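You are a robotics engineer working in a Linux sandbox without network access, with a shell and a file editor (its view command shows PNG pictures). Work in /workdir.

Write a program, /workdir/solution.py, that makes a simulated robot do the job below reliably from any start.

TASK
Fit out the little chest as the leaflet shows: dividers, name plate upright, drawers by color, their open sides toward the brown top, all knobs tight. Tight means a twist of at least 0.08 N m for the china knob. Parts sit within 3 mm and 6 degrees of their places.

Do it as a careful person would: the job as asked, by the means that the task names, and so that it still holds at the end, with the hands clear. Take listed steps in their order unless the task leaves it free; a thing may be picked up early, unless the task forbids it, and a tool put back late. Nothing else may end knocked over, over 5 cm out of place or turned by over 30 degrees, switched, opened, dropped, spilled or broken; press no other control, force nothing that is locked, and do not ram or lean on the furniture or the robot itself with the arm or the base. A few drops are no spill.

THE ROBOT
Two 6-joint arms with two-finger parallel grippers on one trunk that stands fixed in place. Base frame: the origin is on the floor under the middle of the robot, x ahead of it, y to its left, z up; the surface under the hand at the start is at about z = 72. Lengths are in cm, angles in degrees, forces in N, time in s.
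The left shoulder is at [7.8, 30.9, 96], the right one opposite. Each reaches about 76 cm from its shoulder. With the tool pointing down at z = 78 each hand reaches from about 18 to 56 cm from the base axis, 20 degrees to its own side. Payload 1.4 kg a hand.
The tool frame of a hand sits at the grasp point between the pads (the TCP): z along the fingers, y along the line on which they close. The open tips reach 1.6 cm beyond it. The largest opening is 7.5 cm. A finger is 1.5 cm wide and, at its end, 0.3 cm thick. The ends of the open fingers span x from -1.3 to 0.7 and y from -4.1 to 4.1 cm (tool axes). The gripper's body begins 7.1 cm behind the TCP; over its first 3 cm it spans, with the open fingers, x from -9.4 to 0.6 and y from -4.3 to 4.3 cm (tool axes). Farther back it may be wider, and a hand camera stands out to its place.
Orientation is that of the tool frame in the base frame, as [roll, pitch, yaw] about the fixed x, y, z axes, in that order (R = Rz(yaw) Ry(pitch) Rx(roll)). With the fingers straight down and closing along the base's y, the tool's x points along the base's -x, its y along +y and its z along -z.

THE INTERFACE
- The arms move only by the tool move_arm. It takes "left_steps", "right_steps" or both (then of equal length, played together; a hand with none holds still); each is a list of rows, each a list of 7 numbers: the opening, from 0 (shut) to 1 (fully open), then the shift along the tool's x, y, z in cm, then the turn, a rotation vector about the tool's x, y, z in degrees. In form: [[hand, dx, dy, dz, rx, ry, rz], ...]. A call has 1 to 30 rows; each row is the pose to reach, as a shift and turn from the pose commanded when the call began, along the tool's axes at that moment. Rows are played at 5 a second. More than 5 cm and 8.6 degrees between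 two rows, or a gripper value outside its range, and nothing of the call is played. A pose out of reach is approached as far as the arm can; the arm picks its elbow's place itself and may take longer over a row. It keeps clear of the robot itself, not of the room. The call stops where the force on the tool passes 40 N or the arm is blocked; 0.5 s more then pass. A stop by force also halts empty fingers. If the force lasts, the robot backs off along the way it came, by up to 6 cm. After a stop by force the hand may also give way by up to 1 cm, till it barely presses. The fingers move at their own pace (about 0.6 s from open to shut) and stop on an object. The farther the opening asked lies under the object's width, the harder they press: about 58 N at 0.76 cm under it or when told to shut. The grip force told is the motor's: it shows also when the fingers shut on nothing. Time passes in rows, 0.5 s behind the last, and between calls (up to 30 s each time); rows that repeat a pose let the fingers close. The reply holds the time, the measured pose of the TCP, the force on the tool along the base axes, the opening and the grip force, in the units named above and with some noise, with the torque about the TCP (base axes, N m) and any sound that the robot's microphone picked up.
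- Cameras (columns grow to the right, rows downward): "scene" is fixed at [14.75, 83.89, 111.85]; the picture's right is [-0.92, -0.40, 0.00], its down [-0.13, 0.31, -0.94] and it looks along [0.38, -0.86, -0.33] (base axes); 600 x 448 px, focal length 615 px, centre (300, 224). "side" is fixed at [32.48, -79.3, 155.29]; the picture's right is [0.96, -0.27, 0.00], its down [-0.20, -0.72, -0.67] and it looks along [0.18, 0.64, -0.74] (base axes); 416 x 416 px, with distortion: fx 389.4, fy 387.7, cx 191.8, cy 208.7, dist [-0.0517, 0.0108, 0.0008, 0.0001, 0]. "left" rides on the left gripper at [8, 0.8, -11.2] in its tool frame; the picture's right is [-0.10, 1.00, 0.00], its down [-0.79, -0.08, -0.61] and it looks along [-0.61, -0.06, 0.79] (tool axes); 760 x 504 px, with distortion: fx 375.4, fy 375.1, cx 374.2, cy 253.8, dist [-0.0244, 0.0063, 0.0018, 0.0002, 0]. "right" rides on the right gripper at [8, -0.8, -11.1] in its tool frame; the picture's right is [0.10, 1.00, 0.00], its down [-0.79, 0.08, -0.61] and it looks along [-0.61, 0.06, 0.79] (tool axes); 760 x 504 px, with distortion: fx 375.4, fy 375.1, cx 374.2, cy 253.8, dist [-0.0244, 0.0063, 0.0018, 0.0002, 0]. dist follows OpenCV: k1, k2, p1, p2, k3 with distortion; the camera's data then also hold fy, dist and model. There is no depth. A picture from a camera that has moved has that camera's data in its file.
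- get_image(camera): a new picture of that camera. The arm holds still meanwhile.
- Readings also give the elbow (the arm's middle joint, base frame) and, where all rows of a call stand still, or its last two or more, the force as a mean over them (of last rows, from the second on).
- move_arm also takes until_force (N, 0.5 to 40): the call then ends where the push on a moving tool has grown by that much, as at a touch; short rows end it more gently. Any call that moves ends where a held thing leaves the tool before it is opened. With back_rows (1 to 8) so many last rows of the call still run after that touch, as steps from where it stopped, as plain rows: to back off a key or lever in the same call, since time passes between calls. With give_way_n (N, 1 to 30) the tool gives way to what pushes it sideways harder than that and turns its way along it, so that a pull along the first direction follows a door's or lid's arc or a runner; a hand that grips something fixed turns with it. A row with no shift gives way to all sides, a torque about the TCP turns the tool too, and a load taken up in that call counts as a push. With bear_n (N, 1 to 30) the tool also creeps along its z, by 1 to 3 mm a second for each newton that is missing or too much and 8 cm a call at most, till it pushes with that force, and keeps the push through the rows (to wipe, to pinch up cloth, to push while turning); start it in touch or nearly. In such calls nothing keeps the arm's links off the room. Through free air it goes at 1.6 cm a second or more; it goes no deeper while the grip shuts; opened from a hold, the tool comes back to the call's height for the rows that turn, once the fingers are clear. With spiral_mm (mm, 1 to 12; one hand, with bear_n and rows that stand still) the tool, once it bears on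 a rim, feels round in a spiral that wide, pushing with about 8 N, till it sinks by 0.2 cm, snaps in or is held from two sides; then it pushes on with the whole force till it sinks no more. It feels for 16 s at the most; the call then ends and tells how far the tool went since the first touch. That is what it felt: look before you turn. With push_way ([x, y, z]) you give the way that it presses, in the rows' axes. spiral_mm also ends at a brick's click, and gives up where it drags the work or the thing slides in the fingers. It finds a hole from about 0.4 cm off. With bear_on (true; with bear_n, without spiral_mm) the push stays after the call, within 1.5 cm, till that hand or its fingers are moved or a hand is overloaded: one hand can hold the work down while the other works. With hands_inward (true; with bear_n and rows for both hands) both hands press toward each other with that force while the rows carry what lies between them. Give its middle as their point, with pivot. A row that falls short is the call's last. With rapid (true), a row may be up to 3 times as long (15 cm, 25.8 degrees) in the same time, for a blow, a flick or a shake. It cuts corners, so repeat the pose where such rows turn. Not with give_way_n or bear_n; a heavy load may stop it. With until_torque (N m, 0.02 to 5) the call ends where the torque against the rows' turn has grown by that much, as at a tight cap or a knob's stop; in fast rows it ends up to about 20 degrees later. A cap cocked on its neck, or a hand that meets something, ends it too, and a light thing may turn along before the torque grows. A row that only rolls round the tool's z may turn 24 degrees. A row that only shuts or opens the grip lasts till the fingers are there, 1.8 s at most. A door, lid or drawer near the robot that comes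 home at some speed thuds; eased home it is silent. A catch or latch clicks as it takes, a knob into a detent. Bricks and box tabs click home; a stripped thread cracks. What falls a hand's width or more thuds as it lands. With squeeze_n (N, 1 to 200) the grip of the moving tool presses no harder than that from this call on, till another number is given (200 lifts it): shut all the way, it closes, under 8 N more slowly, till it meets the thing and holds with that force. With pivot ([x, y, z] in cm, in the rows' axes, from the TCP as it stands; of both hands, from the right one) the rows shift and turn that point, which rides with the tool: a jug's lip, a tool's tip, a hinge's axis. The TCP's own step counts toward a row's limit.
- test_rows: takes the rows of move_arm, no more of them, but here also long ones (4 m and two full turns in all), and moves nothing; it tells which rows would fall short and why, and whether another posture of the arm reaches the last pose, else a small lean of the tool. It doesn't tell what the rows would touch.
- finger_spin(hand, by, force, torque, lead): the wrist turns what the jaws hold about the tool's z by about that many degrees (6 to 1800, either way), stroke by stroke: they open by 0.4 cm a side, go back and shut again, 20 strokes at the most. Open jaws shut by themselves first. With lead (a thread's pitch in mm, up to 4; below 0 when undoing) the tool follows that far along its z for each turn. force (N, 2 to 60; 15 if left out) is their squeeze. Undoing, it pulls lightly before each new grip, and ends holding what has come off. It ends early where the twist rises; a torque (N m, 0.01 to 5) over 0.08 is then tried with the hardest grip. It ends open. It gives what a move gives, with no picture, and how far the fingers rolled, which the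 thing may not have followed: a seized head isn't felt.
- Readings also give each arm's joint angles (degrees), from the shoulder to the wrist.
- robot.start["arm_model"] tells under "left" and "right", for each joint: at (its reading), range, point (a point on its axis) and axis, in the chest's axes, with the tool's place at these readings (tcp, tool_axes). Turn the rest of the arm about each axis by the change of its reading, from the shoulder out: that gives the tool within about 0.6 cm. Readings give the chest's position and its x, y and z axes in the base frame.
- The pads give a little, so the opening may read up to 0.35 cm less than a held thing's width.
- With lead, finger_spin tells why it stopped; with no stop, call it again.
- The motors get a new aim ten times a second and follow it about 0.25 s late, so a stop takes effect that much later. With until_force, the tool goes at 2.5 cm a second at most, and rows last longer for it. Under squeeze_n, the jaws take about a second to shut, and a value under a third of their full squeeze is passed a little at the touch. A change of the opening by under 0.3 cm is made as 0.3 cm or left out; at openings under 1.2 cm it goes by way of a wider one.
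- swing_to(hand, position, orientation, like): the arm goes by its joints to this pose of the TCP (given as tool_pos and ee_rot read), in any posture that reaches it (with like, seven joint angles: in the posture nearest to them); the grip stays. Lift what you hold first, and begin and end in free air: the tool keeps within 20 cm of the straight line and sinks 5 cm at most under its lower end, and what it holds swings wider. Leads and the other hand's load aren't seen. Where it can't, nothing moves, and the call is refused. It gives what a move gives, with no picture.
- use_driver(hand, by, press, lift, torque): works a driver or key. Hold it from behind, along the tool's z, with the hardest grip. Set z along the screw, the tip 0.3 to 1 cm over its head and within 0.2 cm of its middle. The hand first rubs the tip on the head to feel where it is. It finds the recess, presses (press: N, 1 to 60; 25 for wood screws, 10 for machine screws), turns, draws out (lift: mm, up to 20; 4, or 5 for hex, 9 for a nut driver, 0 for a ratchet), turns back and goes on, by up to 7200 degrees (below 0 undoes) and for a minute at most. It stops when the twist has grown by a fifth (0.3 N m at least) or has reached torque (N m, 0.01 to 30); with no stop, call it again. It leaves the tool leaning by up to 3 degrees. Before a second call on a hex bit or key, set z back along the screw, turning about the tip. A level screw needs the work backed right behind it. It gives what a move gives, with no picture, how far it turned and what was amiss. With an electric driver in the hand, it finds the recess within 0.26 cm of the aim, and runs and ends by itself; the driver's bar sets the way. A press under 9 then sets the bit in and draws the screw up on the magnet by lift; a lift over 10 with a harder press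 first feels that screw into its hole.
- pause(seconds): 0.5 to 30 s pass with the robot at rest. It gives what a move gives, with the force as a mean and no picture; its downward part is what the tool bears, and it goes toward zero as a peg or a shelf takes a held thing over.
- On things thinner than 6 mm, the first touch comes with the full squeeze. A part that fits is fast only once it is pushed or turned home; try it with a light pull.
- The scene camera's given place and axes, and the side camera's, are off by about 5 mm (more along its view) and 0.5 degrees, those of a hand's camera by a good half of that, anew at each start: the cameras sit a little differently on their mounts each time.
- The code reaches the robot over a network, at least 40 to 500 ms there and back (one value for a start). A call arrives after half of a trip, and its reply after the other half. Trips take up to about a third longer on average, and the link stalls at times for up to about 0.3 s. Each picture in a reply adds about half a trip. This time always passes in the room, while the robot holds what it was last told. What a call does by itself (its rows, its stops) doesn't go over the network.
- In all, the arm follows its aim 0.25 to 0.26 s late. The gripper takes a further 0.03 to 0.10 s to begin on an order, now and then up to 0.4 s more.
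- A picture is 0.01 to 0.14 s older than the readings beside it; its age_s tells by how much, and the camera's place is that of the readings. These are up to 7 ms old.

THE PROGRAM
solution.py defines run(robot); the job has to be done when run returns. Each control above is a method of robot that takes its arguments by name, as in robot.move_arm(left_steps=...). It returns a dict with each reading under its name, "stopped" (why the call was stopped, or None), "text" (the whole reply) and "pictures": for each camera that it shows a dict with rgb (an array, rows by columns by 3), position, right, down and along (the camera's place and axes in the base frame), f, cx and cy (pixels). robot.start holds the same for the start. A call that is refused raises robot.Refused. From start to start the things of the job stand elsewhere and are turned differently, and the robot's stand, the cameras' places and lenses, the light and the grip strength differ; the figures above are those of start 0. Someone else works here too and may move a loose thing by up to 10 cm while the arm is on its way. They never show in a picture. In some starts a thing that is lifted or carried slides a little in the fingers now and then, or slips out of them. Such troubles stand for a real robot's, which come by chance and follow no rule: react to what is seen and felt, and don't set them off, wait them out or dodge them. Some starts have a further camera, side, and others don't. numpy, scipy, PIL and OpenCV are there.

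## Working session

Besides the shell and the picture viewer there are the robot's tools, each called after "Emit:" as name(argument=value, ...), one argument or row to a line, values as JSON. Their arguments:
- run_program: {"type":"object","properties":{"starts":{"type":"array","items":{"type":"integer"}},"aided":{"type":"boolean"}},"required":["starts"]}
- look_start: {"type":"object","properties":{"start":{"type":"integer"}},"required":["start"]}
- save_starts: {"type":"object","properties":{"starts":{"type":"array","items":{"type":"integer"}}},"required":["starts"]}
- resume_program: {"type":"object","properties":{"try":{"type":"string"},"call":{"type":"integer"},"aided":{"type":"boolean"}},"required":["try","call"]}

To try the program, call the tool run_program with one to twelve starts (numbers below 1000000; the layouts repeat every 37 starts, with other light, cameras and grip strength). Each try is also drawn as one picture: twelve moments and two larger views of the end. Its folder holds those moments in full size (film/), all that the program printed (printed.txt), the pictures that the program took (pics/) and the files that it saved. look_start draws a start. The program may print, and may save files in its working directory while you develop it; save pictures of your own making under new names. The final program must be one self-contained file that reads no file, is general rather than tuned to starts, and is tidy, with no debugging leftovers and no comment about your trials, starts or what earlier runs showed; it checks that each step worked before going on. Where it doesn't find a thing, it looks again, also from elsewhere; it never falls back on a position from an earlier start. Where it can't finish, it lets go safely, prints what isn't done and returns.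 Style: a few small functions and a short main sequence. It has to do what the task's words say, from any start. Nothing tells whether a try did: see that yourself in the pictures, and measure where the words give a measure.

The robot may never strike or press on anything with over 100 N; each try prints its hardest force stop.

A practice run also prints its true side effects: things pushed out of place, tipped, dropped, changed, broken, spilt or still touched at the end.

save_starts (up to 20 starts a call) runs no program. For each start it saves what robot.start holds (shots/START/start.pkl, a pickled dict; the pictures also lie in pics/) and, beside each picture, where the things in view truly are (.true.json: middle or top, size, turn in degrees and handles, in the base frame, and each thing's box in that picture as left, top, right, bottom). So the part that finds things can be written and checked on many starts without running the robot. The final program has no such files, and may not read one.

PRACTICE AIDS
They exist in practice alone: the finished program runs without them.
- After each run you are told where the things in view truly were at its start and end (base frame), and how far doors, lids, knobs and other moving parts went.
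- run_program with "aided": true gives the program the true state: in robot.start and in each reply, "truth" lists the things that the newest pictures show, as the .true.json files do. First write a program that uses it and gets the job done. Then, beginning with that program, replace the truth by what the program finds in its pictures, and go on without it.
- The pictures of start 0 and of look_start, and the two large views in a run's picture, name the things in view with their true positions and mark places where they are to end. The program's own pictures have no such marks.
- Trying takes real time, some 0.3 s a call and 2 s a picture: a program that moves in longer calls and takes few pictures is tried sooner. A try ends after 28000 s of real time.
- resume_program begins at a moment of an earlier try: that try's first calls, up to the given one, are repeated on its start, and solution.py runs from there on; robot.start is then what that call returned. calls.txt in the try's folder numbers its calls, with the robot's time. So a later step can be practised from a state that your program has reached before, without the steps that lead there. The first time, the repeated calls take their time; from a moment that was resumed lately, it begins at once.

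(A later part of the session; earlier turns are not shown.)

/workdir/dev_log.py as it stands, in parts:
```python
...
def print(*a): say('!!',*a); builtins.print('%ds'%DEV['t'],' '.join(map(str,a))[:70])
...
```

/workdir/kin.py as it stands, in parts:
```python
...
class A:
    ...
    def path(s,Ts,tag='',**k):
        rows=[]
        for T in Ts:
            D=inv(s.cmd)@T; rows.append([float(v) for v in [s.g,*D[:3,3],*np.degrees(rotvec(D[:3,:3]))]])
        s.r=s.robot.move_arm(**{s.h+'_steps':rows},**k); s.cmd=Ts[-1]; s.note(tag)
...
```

Emit:
run_program(
  starts=[208,220,189,190,191,192,195,196,197,198],
)

```text
start 208: the program ran to its end; ended at 2700 s after 1239 calls; force stops 0; side effects: none; picture: runs/044_start208/film.png
truly, at the start (base frame, cm): little chest frame middle [54.3, 7.3, 74.9], turned 10.0 degrees; long divider middle [62.7, -21.5, 75.1], turned -90.0 degrees; short divider middle [53.0, -25.0, 75.1], turned 0.0 degrees; short divider middle [53.0, -30.3, 75.1], turned 0.0 degrees; name plate middle [41.5, -39.3, 72.5], turned -180.0 degrees; red mini drawer middle [54.0, 33.8, 76.0], turned -89.0 degrees; yellow mini drawer middle [64.8, 47.8, 76.0], turned 125.0 degrees; green mini drawer middle [40.3, 53.0, 75.1], turned -72.0 degrees; pink mini drawer middle [60.5, 32.9, 76.0], turned 90.0 degrees; teal mini drawer middle [53.9, 43.8, 76.0], turned 91.0 degrees; grey mini drawer middle [37.8, 32.2, 75.6], turned 179.0 degrees; china knob middle [56.5, -13.3, 74.1], turned 0.0 degrees; china knob middle [56.5, -18.8, 74.1], turned 0.0 degrees; china knob middle [45.6, -9.0, 73.2], turned -62.0 degrees; china knob middle [47.2, -17.7, 74.1], turned -145.0 degrees; china knob middle [37.2, 5.7, 73.2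], turned 111.0 degrees
truly, at the end (base frame, cm): little chest frame middle [42.3, 9.5, 74.9], turned -5.0 degrees; long divider middle [42.2, 8.8, 74.8], turned 175.0 degrees; short divider middle [39.3, 9.1, 74.8], turned 85.0 degrees; short divider middle [45.1, 8.5, 74.8], turned 85.0 degrees; name plate middle [42.8, 15.6, 77.6], turned -5.0 degrees; red mini drawer middle [36.6, 11.8, 76.0], turned -5.0 degrees; yellow mini drawer middle [42.5, 11.3, 76.0], turned -5.0 degrees; green mini drawer middle [48.3, 10.8, 76.0], turned -5.0 degrees; pink mini drawer middle [36.1, 6.8, 76.0], turned -4.0 degrees; teal mini drawer middle [42.0, 6.3, 76.0], turned -4.0 degrees; grey mini drawer middle [47.8, 5.7, 76.0], turned -3.0 degrees; china knob middle [42.5, 11.3, 79.4], turned 117.0 degrees; china knob middle [42.0, 6.3, 79.4], turned 76.0 degrees; china knob middle [36.6, 11.8, 79.4], turned -94.0 degrees; china knob middle [48.3, 10.7, 79.4], turned -66.0 degrees; china knob middle [47.8, 5.7, 79.4], turned -72.0 degrees
2699s The chest is fitted out.
2699s END real 4252s pics 297 open 0

start 220: the program ran to its end; ended at 3244 s after 1374 calls; force stops 0; side effects: none; picture: runs/044_start220/film.png
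truly, at the start (base frame, cm): little chest frame middle [55.2, 7.9, 74.9], turned 142.0 degrees; long divider middle [62.8, -23.4, 75.1], turned -92.0 degrees; short divider middle [53.0, -26.6, 75.1], turned -2.0 degrees; short divider middle [52.8, -31.9, 75.1], turned -2.0 degrees; name plate middle [41.8, -35.1, 73.1], turned 73.0 degrees; red mini drawer middle [52.6, 33.5, 76.0], turned -86.0 degrees; yellow mini drawer middle [59.7, 55.6, 74.4], turned -146.0 degrees; green mini drawer middle [44.9, 41.5, 76.0], turned -78.0 degrees; pink mini drawer middle [61.9, 37.2, 76.0], turned -20.0 degrees; teal mini drawer middle [52.0, 43.5, 76.0], turned 94.0 degrees; grey mini drawer middle [35.1, 38.6, 75.5], turned 114.0 degrees; china knob middle [55.2, -13.8, 74.1], turned 132.0 degrees; china knob middle [56.7, -23.0, 74.1], turned 52.0 degrees; china knob middle [48.4, -8.2, 73.2], turned 150.0 degrees; china knob middle [49.7, -20.3, 74.1], turned -2.0 degrees; china knob middle [36.4, -0.3, 73.2], turned 80.0 degrees
truly, at the end (base frame, cm): little chest frame middle [41.5, 6.0, 74.9], turned 97.0 degrees; long divider middle [42.3, 6.2, 74.8], turned -83.0 degrees; short divider middle [42.6, 3.2, 74.8], turned 7.0 degrees; short divider middle [42.0, 9.0, 74.8], turned 6.0 degrees; name plate middle [35.5, 5.4, 77.6], turned 98.0 degrees; red mini drawer middle [40.5, 0.0, 76.0], turned 98.0 degrees; yellow mini drawer middle [39.8, 5.8, 76.0], turned 97.0 degrees; green mini drawer middle [39.1, 11.7, 76.0], turned 97.0 degrees; pink mini drawer middle [45.5, 0.5, 76.0], turned 97.0 degrees; teal mini drawer middle [44.8, 6.4, 76.0], turned 97.0 degrees; grey mini drawer middle [44.2, 12.2, 76.0], turned 97.0 degrees; china knob middle [44.2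, 12.2, 79.4], turned -10.0 degrees; china knob middle [44.8, 6.4, 79.4], turned 19.0 degrees; china knob middle [39.8, 5.8, 79.4], turned 6.0 degrees; china knob middle [39.1, 11.6, 79.4], turned -45.0 degrees; china knob middle [40.5, 0.0, 79.4], turned -134.0 degrees
1229s knob: it isn't where it was
3244s The chest is fitted out.
3244s END real 4904s pics 342 open 0

start 189: the program ran to its end; ended at 2947 s after 1300 calls; force stops 0; side effects: none; picture: runs/044_start189/film.png
truly, at the start (base frame, cm): little chest frame middle [43.6, 17.9, 74.9], turned 94.0 degrees; long divider middle [47.7, -16.3, 75.1], turned -87.0 degrees; short divider middle [38.2, -20.4, 75.1], turned 3.0 degrees; short divider middle [38.6, -25.7, 75.1], turned 3.0 degrees; name plate middle [24.0, -22.5, 73.4], turned 97.0 degrees; red mini drawer middle [35.4, 39.0, 76.0], turned -87.0 degrees; yellow mini drawer middle [43.4, 58.4, 75.6], turned -127.0 degrees; green mini drawer middle [21.9, 47.2, 76.0], turned -106.0 degrees; pink mini drawer middle [44.4, 39.4, 76.0], turned -87.0 degrees; teal mini drawer middle [32.3, 46.7, 76.0], turned 51.0 degrees; grey mini drawer middle [29.5, 27.3, 74.4], turned 36.0 degrees; china knob middle [39.4, -4.5, 73.0], turned -157.0 degrees; china knob middle [41.4, -14.0, 74.1], turned 3.0 degrees; china knob middle [37.6, 0.3, 73.2], turned -135.0 degrees; china knob middle [32.9, -14.2, 74.1], turned -173.0 degrees; china knob middle [25.7, 6.6, 73.2], turned -147.0 degrees
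truly, at the end (base frame, cm): little chest frame middle [37.7, 15.1, 74.9], turned 111.0 degrees; long divider middle [38.4, 15.4, 74.8], turned -69.0 degrees; short divider middle [39.4, 12.6, 74.8], turned 21.0 degrees; short divider middle [37.4, 18.1, 74.8], turned 21.0 degrees; name plate middle [31.9, 13.0, 77.6], turned 111.0 degrees; red mini drawer middle [38.1, 8.9, 76.0], turned 111.0 degrees; yellow mini drawer middle [36.0, 14.5, 76.0], turned 111.0 degrees; green mini drawer middle [33.9, 20.0, 76.0], turned 113.0 degrees; pink mini drawer middle [42.9, 10.7, 76.0], turned 111.0 degrees; teal mini drawer middle [40.8, 16.2, 76.0], turned 111.0 degrees; grey mini drawer middle [38.7, 21.8, 76.0], turned 112.0 degrees; china knob middle [33.9, 20.0, 79.4], turned 23.0 degrees; china knob middle [42.9, 10.7, 79.4], turned 81.0 degrees; china knob middle [36.1, 14.5, 79.4], turned 0.0 degrees; china knob middle [40.7, 16.2, 79.4], turned -6.0 degrees; china knob middle [38.1, 9.0, 79.4], turned 5.0 degrees
1786s knob: the arm fell short
2946s The chest is fitted out.
2946s END real 4682s pics 315 open 0

start 190: the program ran to its end; ended at 3066 s after 1221 calls; force stops 0; side effects: none; picture: runs/044_start190/film.png
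truly, at the start (base frame, cm): little chest frame middle [42.9, 5.0, 74.9], turned -7.0 degrees; long divider middle [52.7, -21.5, 75.1], turned -90.0 degrees; short divider middle [43.0, -25.0, 75.1], turned 0.0 degrees; short divider middle [43.0, -30.3, 75.1], turned 0.0 degrees; name plate middle [32.0, -27.5, 73.4], turned -90.0 degrees; red mini drawer middle [41.5, 33.5, 76.0], turned -90.0 degrees; yellow mini drawer middle [51.4, 47.5, 76.0], turned 151.0 degrees; green mini drawer middle [36.0, 53.5, 75.1], turned 0.0 degrees; pink mini drawer middle [52.5, 35.7, 76.0], turned -95.0 degrees; teal mini drawer middle [41.5, 43.5, 76.0], turned 90.0 degrees; grey mini drawer middle [28.6, 35.2, 76.0], turned 31.0 degrees; china knob middle [41.8, -7.9, 73.2], turned 157.0 degrees; china knob middle [46.8, -21.5, 74.1], turned 28.0 degrees; china knob middle [41.4, -15.4, 74.1], turned 49.0 degrees; china knob middle [39.1, -22.1, 74.1], turned 93.0 degrees; china knob middle [25.7, 0.4, 73.2], turned -27.0 degrees
truly, at the end (base frame, cm): little chest frame middle [38.9, 4.6, 74.9], turned -9.0 degrees; long divider middle [38.8, 3.9, 74.8], turned 171.0 degrees; short divider middle [35.9, 4.4, 74.8], turned 81.0 degrees; short divider middle [41.7, 3.4, 74.8], turned 81.0 degrees; name plate middle [39.9, 10.6, 77.6], turned -9.0 degrees; red mini drawer middle [33.4, 7.3, 76.0], turned -9.0 degrees; yellow mini drawer middle [39.2, 6.4, 76.0], turned -9.0 degrees; green mini drawer middle [45.0, 5.4, 76.0], turned -9.0 degrees; pink mini drawer middle [32.6, 2.3, 76.0], turned -8.0 degrees; teal mini drawer middle [38.4, 1.4, 76.0], turned -8.0 degrees; grey mini drawer middle [44.2, 0.4, 76.0], turned -7.0 degrees; china knob middle [33.5, 7.3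, 79.4], turned -62.0 degrees; china knob middle [38.4, 1.4, 79.4], turned 119.0 degrees; china knob middle [45.0, 5.4, 79.4], turned -55.0 degrees; china knob middle [32.6, 2.3, 79.4], turned 150.0 degrees; china knob middle [39.2, 6.3, 79.4], turned -54.0 degrees
389s PRESS short divider 2.23
1044s grey drawer: the arm fell short
3066s The chest is fitted out.
3066s END real 4799s pics 296 open 0

start 191: the program ran to its end; ended at 3271 s after 1510 calls; force stops 0; side effects: none; picture: runs/044_start191/film.png
truly, at the start (base frame, cm): little chest frame middle [53.6, 4.9, 74.9], turned 84.0 degrees; long divider middle [67.7, -27.4, 75.1], turned -92.0 degrees; short divider middle [57.9, -30.6, 75.1], turned -2.0 degrees; short divider middle [57.8, -35.9, 75.1], turned -2.0 degrees; name plate middle [48.9, -38.3, 73.3], turned 97.0 degrees; red mini drawer middle [57.8, 29.8, 76.0], turned -95.0 degrees; yellow mini drawer middle [69.2, 39.3, 76.0], turned -137.0 degrees; green mini drawer middle [46.4, 36.6, 76.0], turned 170.0 degrees; pink mini drawer middle [66.0, 21.8, 75.8], turned -102.0 degrees; teal mini drawer middle [54.9, 38.6, 76.0], turned 75.0 degrees; grey mini drawer middle [39.1, 20.7, 75.1], turned 69.0 degrees; china knob middle [61.0, -9.3, 73.2], turned 103.0 degrees; china knob middle [61.3, -21.8, 74.1], turned 107.0 degrees; china knob middle [55.1, -9.2, 73.2], turned -80.0 degrees; china knob middle [51.3, -26.7, 74.1], turned -109.0 degrees; china knob middle [38.9, -13.3, 73.2], turned -32.0 degrees
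truly, at the end (base frame, cm): little chest frame middle [46.3, 4.7, 74.9], turned 84.0 degrees; long divider middle [47.0, 4.6, 74.8], turned -96.0 degrees; short divider middle [46.7, 1.7, 74.8], turned -6.0 degrees; short divider middle [47.3, 7.5, 74.8], turned -6.0 degrees; name plate middle [40.2, 5.3, 77.6], turned 85.0 degrees; red mini drawer middle [43.9, -1.0, 76.0], turned 84.0 degrees; yellow mini drawer middle [44.5, 4.9, 76.0], turned 84.0 degrees; green mini drawer middle [45.1, 10.7, 76.0], turned 84.0 degrees; pink mini drawer middle [49.0, -1.5, 76.0], turned 86.0 degrees; teal mini drawer middle [49.5, 4.4, 76.0], turned 85.0 degrees; grey mini drawer middle [50.1, 10.2, 76.0], turned 85.0 degrees; china knob middle [45.1, 10.7, 79.4], turned 64.0 degrees; china knob middle [49.5, 4.4, 79.4], turned -17.0 degrees; china knob middle [44.0, -0.9, 79.4], turned 26.0 degrees; china knob middle [50.1, 10.2, 79.4], turned -144.0 degrees; china knob middle [44.5, 4.9, 79.4], turned 105.0 degrees
732s PRESS green drawer 1.94
909s pink drawer: it doesn't go in
2157s knob: no hand can take it there
2934s knob: no hand can take it there
3271s The chest is fitted out.
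3271s END real 5189s pics 375 open 0

start 192: the program ran to its end; ended at 2735 s after 1170 calls; force stops 0; side effects: none; picture: runs/044_start192/film.png
truly, at the start (base frame, cm): little chest frame middle [39.4, 7.6, 74.9], turned 106.0 degrees; long divider middle [52.7, -21.5, 75.1], turned -90.0 degrees; short divider middle [43.0, -25.0, 75.1], turned 0.0 degrees; short divider middle [43.0, -30.3, 75.1], turned 0.0 degrees; name plate middle [28.0, -35.7, 72.5], turned 75.0 degrees; red mini drawer middle [36.9, 36.0, 76.0], turned -83.0 degrees; yellow mini drawer middle [50.5, 51.0, 75.7], turned 54.0 degrees; green mini drawer middle [27.9, 41.8, 76.0], turned -56.0 degrees; pink mini drawer middle [52.0, 39.4, 76.0], turned -68.0 degrees; teal mini drawer middle [41.5, 43.5, 76.0], turned 90.0 degrees; grey mini drawer middle [33.4, 24.1, 75.1], turned -1.0 degrees; china knob middle [46.0, -11.2, 74.1], turned 110.0 degrees; china knob middle [44.7, -21.5, 74.1], turned -83.0 degrees; china knob middle [37.1, -8.1, 73.2], turned 140.0 degrees; china knob middle [39.4, -21.5, 74.1], turned -103.0 degrees; china knob middle [27.6, -8.4, 73.2], turned -5.0 degrees
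truly, at the end (base frame, cm): little chest frame middle [36.6, 5.2, 74.9], turned 104.0 degrees; long divider middle [37.3, 5.4, 74.8], turned -76.0 degrees; short divider middle [38.1, 2.5, 74.8], turned 14.0 degrees; short divider middle [36.6, 8.2, 74.8], turned 14.0 degrees; name plate middle [30.7, 3.7, 77.6], turned 105.0 degrees; red mini drawer middle [36.3, -0.9, 76.0], turned 104.0 degrees; yellow mini drawer middle [34.9, 4.8, 76.0], turned 104.0 degrees; green mini drawer middle [33.4, 10.5, 76.0], turned 104.0 degrees; pink mini drawer middle [41.2, 0.3, 76.0], turned 105.0 degrees; teal mini drawer middle [39.8, 5.9, 76.0], turned 104.0 degrees; grey mini drawer middle [38.4, 11.7, 76.0], turned 105.0 degrees; china knob middle [33.5, 10.5, 79.4], turned -82.0 degrees; china knob middle [38.4, 11.7, 79.4], turned 140.0 degrees; china knob middle [36.3, -0.9, 79.4], turned -74.0 degrees; china knob middle [39.7, 5.9, 79.4], turned -111.0 degrees; china knob middle [34.9, 4.8, 79.4], turned 54.0 degrees
2734s The chest is fitted out.
2734s END real 4207s pics 287 open 0

start 195: the program ran to its end; ended at 2510 s after 1120 calls; force stops 0; side effects: none; picture: runs/044_start195/film.png
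truly, at the start (base frame, cm): little chest frame middle [41.2, 0.9, 74.9], turned -96.0 degrees; long divider middle [57.7, -26.5, 75.1], turned -90.0 degrees; short divider middle [48.0, -30.0, 75.1], turned 0.0 degrees; short divider middle [48.0, -35.3, 75.1], turned 0.0 degrees; name plate middle [41.0, -46.3, 72.5], turned -164.0 degrees; red mini drawer middle [44.4, 30.6, 76.0], turned -8.0 degrees; yellow mini drawer middle [55.3, 44.2, 76.0], turned 20.0 degrees; green mini drawer middle [30.8, 37.6, 75.6], turned 36.0 degrees; pink mini drawer middle [59.4, 24.5, 76.0], turned 161.0 degrees; teal mini drawer middle [47.4, 38.8, 76.0], turned 91.0 degrees; grey mini drawer middle [34.4, 27.8, 76.0], turned -140.0 degrees; china knob middle [51.1, -13.5, 73.2], turned -142.0 degrees; china knob middle [51.5, -23.8, 74.1], turned 0.0 degrees; china knob middle [44.5, -18.3, 74.1], turned 0.0 degrees; china knob middle [46.0, -22.5, 74.1], turned -17.0 degrees; china knob middle [29.1, -18.4, 73.2], turned 139.0 degrees
truly, at the end (base frame, cm): little chest frame middle [41.1, 1.1, 74.9], turned -95.0 degrees; long divider middle [40.4, 1.2, 74.8], turned -95.0 degrees; short divider middle [40.7, 4.1, 74.8], turned -5.0 degrees; short divider middle [40.1, -1.7, 74.8], turned -5.0 degrees; name plate middle [47.2, 0.5, 77.6], turned -95.0 degrees; red mini drawer middle [43.5, 6.8, 76.0], turned -95.0 degrees; yellow mini drawer middle [42.9, 0.9, 76.0], turned -95.0 degrees; green mini drawer middle [42.4, -4.9, 76.0], turned -96.0 degrees; pink mini drawer middle [38.4, 7.3, 76.0], turned -94.0 degrees; teal mini drawer middle [37.9, 1.4, 76.0], turned -94.0 degrees; grey mini drawer middle [37.3, -4.4, 76.0], turned -93.0 degrees; china knob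 middle [43.4, 6.7, 79.4], turned -146.0 degrees; china knob middle [37.9, 1.4, 79.4], turned 132.0 degrees; china knob middle [42.9, 0.9, 79.4], turned 47.0 degrees; china knob middle [38.4, 7.3, 79.4], turned 143.0 degrees; china knob middle [42.3, -4.9, 79.4], turned -141.0 degrees
2510s The chest is fitted out.
2510s END real 3991s pics 272 open 0

start 196: the program ran to its end; ended at 2788 s after 1215 calls; force stops 0; side effects: none; picture: runs/044_start196/film.png
truly, at the start (base frame, cm): little chest frame middle [30.9, 8.5, 74.9], turned -21.0 degrees; long divider middle [47.7, -21.5, 75.1], turned -90.0 degrees; short divider middle [38.0, -25.0, 75.1], turned 0.0 degrees; short divider middle [38.0, -30.3, 75.1], turned 0.0 degrees; name plate middle [22.9, -28.8, 73.4], turned 83.0 degrees; red mini drawer middle [37.0, 34.6, 76.0], turned -99.0 degrees; yellow mini drawer middle [49.8, 44.9, 76.0], turned 59.0 degrees; green mini drawer middle [24.4, 44.2, 76.0], turned 170.0 degrees; pink mini drawer middle [46.6, 27.9, 76.0], turned -102.0 degrees; teal mini drawer middle [37.6, 42.6, 76.0], turned -68.0 degrees; grey mini drawer middle [20.7, 29.8, 75.6], turned 139.0 degrees; china knob middle [41.3, -7.0, 73.2], turned 177.0 degrees; china knob middle [41.5, -18.8, 74.1], turned 0.0 degrees; china knob middle [31.1, -7.4, 73.2], turned 1.0 degrees; china knob middle [34.5, -18.8, 74.1], turned 0.0 degrees; china knob middle [24.9, -7.5, 73.2], turned -155.0 degrees
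truly, at the end (base frame, cm): little chest frame middle [34.0, 6.8, 74.9], turned -35.0 degrees; long divider middle [33.6, 6.2, 74.8], turned 145.0 degrees; short divider middle [31.2, 7.9, 74.8], turned 55.0 degrees; short divider middle [36.0, 4.6, 74.8], turned 55.0 degrees; name plate middle [37.6, 11.8, 77.6], turned -35.0 degrees; red mini drawer middle [30.2, 11.7, 76.0], turned -35.0 degrees; yellow mini drawer middle [35.1, 8.3, 76.0], turned -34.0 degrees; green mini drawer middle [39.9, 5.0, 76.0], turned -35.0 degrees; pink mini drawer middle [27.3, 7.5, 76.0], turned -34.0 degrees; teal mini drawer middle [32.1, 4.2, 76.0], turned -34.0 degrees; grey mini drawer middle [37.0, 0.8, 76.0], turned -33.0 degrees; china knob middle [35.0, 8.3, 79.4], turned -54.0 degrees; china knob middle [32.2, 4.2, 79.4], turned 161.0 degrees; china knob middle [30.2, 11.6, 79.4], turned 150.0 degrees; china knob middle [27.3, 7.5, 79.4], turned 168.0 degrees; china knob middle [39.8, 4.9, 79.4], turned -82.0 degrees
2489s knob: it isn't where it was
2787s The chest is fitted out.
2787s END real 4399s pics 301 open 0

start 197: the program ran to its end; ended at 3320 s after 1271 calls; force stops 0; side effects: none; picture: runs/044_start197/film.png
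truly, at the start (base frame, cm): little chest frame middle [36.2, 15.3, 74.9], turned 29.0 degrees; long divider middle [47.7, -16.5, 75.1], turned -90.0 degrees; short divider middle [38.0, -20.0, 75.1], turned 0.0 degrees; short divider middle [38.0, -25.3, 75.1], turned 0.0 degrees; name plate middle [31.3, -34.1, 72.5], turned -29.0 degrees; red mini drawer middle [35.3, 38.0, 76.0], turned -97.0 degrees; yellow mini drawer middle [48.7, 59.0, 74.4], turned 171.0 degrees; green mini drawer middle [26.3, 57.8, 75.6], turned 66.0 degrees; pink mini drawer middle [46.6, 34.4, 76.0], turned -170.0 degrees; teal mini drawer middle [36.6, 47.9, 76.0], turned 83.0 degrees; grey mini drawer middle [20.4, 44.9, 75.7], turned 123.0 degrees; china knob middle [40.2, -1.3, 73.2], turned -31.0 degrees; china knob middle [41.5, -13.8, 74.1], turned 0.0 degrees; china knob middle [31.3, -9.6, 74.1], turned 176.0 degrees; china knob middle [34.5, -13.8, 74.1], turned 0.0 degrees; china knob middle [20.8, -2.5, 73.2], turned 66.0 degrees
truly, at the end (base frame, cm): little chest frame middle [36.2, 9.5, 74.9], turned 30.0 degrees; long divider middle [36.6, 8.8, 74.8], turned -150.0 degrees; short divider middle [33.9, 7.4, 74.8], turned 120.0 degrees; short divider middle [39.1, 10.4, 74.8], turned 120.0 degrees; name plate middle [33.2, 14.8, 77.6], turned 30.0 degrees; red mini drawer middle [30.2, 8.2, 76.0], turned 30.0 degrees; yellow mini drawer middle [35.3, 11.0, 76.0], turned 31.0 degrees; green mini drawer middle [40.4, 14.0, 76.0], turned 30.0 degrees; pink mini drawer middle [32.6, 3.7, 76.0], turned 30.0 degrees; teal mini drawer middle [37.8, 6.6, 76.0], turned 30.0 degrees; grey mini drawer middle [42.9, 9.6, 76.0], turned 31.0 degrees; china knob middle [30.2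, 8.1, 79.4], turned -166.0 degrees; china knob middle [37.8, 6.7, 79.4], turned 157.0 degrees; china knob middle [40.4, 13.9, 79.4], turned -140.0 degrees; china knob middle [32.6, 3.7, 79.4], turned 162.0 degrees; china knob middle [35.3, 11.0, 79.4], turned -84.0 degrees
783s yellow drawer: the fingers met something
1640s knob: stopped in row 9 (right hand): the arm was blocked (arm near the
3320s The chest is fitted out.
3320s END real 4792s pics 304 open 0

start 198: the program ran to its end; ended at 2541 s after 1108 calls; force stops 0; side effects: none; picture: runs/044_start198/film.png
truly, at the start (base frame, cm): little chest frame middle [44.8, 7.0, 74.9], turned -175.0 degrees; long divider middle [57.7, -26.5, 75.1], turned -90.0 degrees; short divider middle [48.0, -30.0, 75.1], turned 0.0 degrees; short divider middle [48.0, -35.3, 75.1], turned 0.0 degrees; name plate middle [29.2, -32.9, 72.5], turned -105.0 degrees; red mini drawer middle [46.1, 28.2, 76.0], turned -83.0 degrees; yellow mini drawer middle [53.8, 42.2, 76.0], turned 165.0 degrees; green mini drawer middle [37.5, 35.0, 76.0], turned -26.0 degrees; pink mini drawer middle [53.2, 28.2, 76.0], turned 1.0 degrees; teal mini drawer middle [44.9, 38.1, 76.0], turned 97.0 degrees; grey mini drawer middle [30.7, 25.3, 75.7], turned 122.0 degrees; china knob middle [49.6, -19.8, 74.1], turned -38.0 degrees; china knob middle [51.5, -23.8, 74.1], turned 0.0 degrees; china knob middle [47.4, -10.9, 73.2], turned 24.0 degrees; china knob middle [46.4, -24.4, 74.1], turned -49.0 degrees; china knob middle [39.7, -16.3, 74.1], turned 23.0 degrees
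truly, at the end (base frame, cm): little chest frame middle [36.7, -0.7, 74.9], turned -159.0 degrees; long divider middle [36.4, 0.0, 74.8], turned -159.0 degrees; short divider middle [39.1, 1.1, 74.8], turned 111.0 degrees; short divider middle [33.7, -1.0, 74.8], turned 111.0 degrees; name plate middle [38.8, -6.4, 77.6], turned -158.0 degrees; red mini drawer middle [42.8, -0.2, 76.0], turned -159.0 degrees; yellow mini drawer middle [37.3, -2.4, 76.0], turned -159.0 degrees; green mini drawer middle [31.8, -4.5, 76.0], turned -158.0 degrees; pink mini drawer middle [40.9, 4.5, 76.0], turned -158.0 degrees; teal mini drawer middle [35.5, 2.4, 76.0], turned -158.0 degrees; grey mini drawer middle [30.0, 0.2, 76.0], turned -157.0 degrees; china knob middle [31.8, -4.5, 79.4], turned 51.0 degrees; china knob middle [30.0, 0.2, 79.4], turned 156.0 degrees; china knob middle [42.7, -0.2, 79.4], turned 132.0 degrees; china knob middle [35.5, 2.3, 79.4], turned 105.0 degrees; china knob middle [37.3, -2.3, 79.4], turned 170.0 degrees
724s SEARCH teal drawer
2540s The chest is fitted out.
2540s END real 3999s pics 270 open 0
```

```bash
cd /workdir && cat > ends.py <<'E'
import sys,glob,cv2,numpy as np
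fs=sorted(glob.glob('runs/%s_start*/film.png'%sys.argv[1]))
print([f.split('/')[1] for f in fs]); 
ims=[]
for f in fs:
    im=cv2.imread(f)[600:]
    cv2.putText(im,f.split('/')[1],(5,390),0,0.8,(0,0,255),2)
    ims.append(im)
for k in range(0,len(ims),5):
    cv2.imwrite('v/ends%d.png'%(k//5),np.vstack(ims[k:k+5]))
E
python ends.py 044; ls runs/044_start198 runs/044_start198/film; ls runs/044_start198/pics | tail -5
```

```text
['044_start189', '044_start190', '044_start191', '044_start192', '044_start195', '044_start196', '044_start197', '044_start198', '044_start208', '044_start220']
runs/044_start198:
calls.txt
data.pkl
film
film.png
log.txt
pics
printed.txt
solution.py

runs/044_start198/film:
00_0s.png
01_52s.png
02_107s.png
03_246s.png
04_392s.png
05_605s.png
06_881s.png
07_1087s.png
08_1343s.png
09_1745s.png
10_2149s.png
11_2541s.png
992_right.png
995_right.json
995_right.png
997_right.json
997_right.png
```

View /workdir/v/ends0.png

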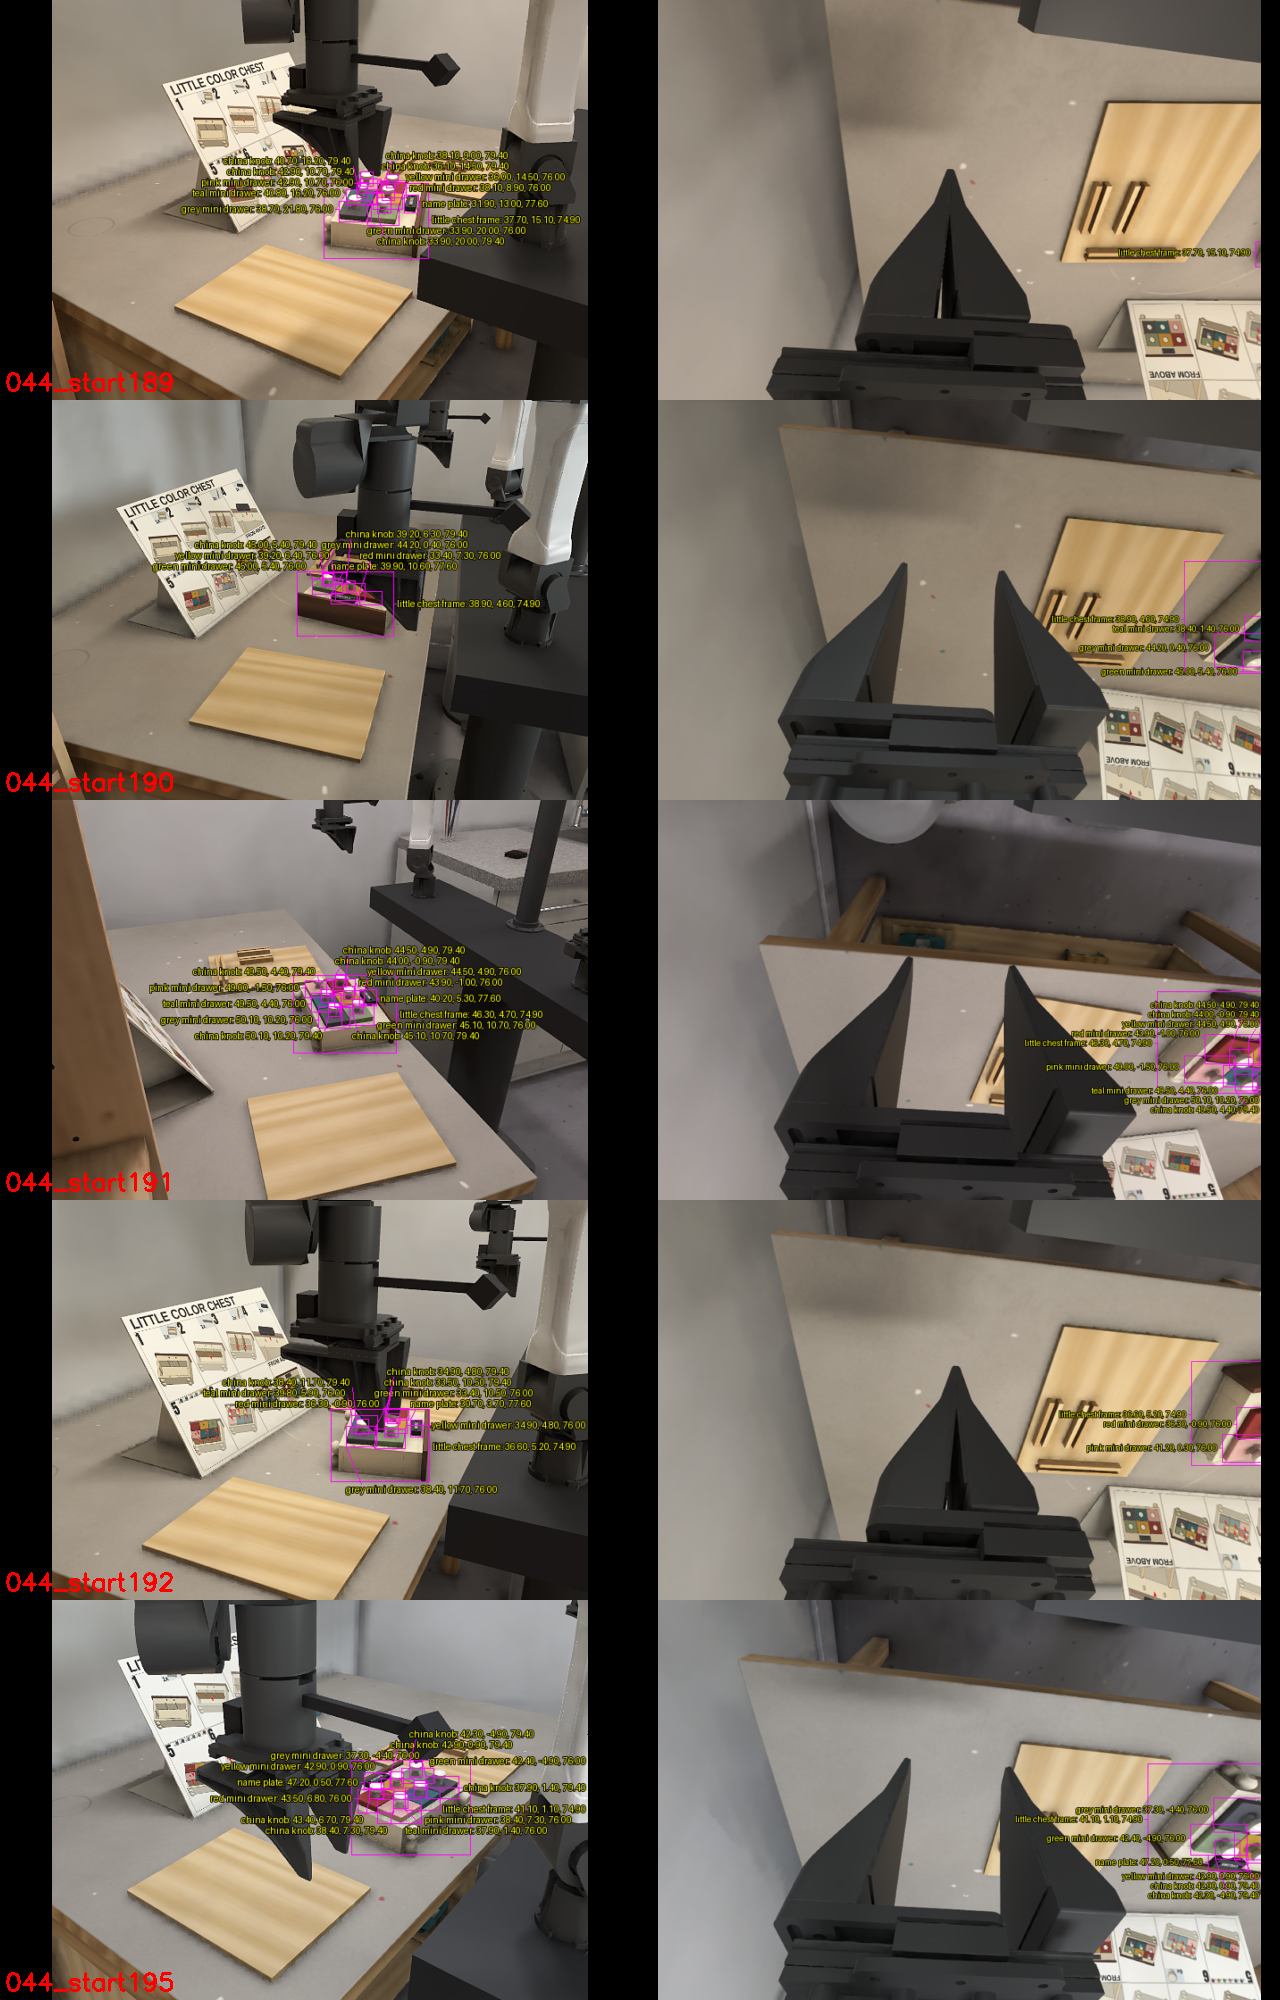

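```bash
cd /workdir && cat > ends.py <<'E'
import sys,glob,cv2,numpy as np,os
ds=sorted(glob.glob('runs/%s_start*'%sys.argv[1]))
ims=[];im2=[]
for d in ds:
    fs=sorted(glob.glob(d+'/pics/*_left.png')+glob.glob(d+'/pics/*_right.png'),key=lambda f:int(os.path.basename(f).split('_')[0]))
    im=cv2.resize(cv2.imread(fs[-1]),(570,378))
    cv2.putText(im,d.split('/')[1]+' '+os.path.basename(fs[-1]),(5,370),0,0.6,(0,0,255),2)
    ims.append(im)
    f=sorted(glob.glob(d+'/film/11_*'))[0]; im=cv2.imread(f); im2.append(im)
while len(ims)%3: ims.append(ims[0]*0); im2.append(im2[0]*0)
cv2.imwrite('v/ends0.png',np.vstack([np.hstack(ims[k:k+3]) for k in range(0,len(ims),3)]))
print(im2[0].shape)
cv2.imwrite('v/ends1.png',np.vstack([np.hstack(im2[k:k+3]) for k in range(0,len(ims),3)]))
E
python ends.py 044; grep -n '!!' runs/044_*/log.txt | grep -v -e END -e fitted | cut -c1-220
```

```text
(400, 640, 3)
runs/044_start189/log.txt:313:844/1786s !! knob: the arm fell short
runs/044_start190/log.txt:49:172/389s !! PRESS short divider 2.23
runs/044_start190/log.txt:174:493/1044s !! grey drawer: the arm fell short
runs/044_start191/log.txt:133:383/732s !! PRESS green drawer 1.94
runs/044_start191/log.txt:169:483/909s !! pink drawer: it doesn't go in
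runs/044_start191/log.txt:390:1041/2157s !! knob: no hand can take it there
runs/044_start191/log.txt:516:1380/2934s !! knob: no hand can take it there
runs/044_start196/log.txt:429:1096/2489s !! knob: it isn't where it was
runs/044_start197/log.txt:111:330/783s !! yellow drawer: the fingers met something
runs/044_start197/log.txt:250:690/1640s !! knob: stopped in row 9 (right hand): the arm was blocked (arm near the robot's body); the commanded pose is now the measured one
runs/044_start198/log.txt:133:383/724s !! SEARCH teal drawer
runs/044_start220/log.txt:215:601/1229s !! knob: it isn't where it was
```

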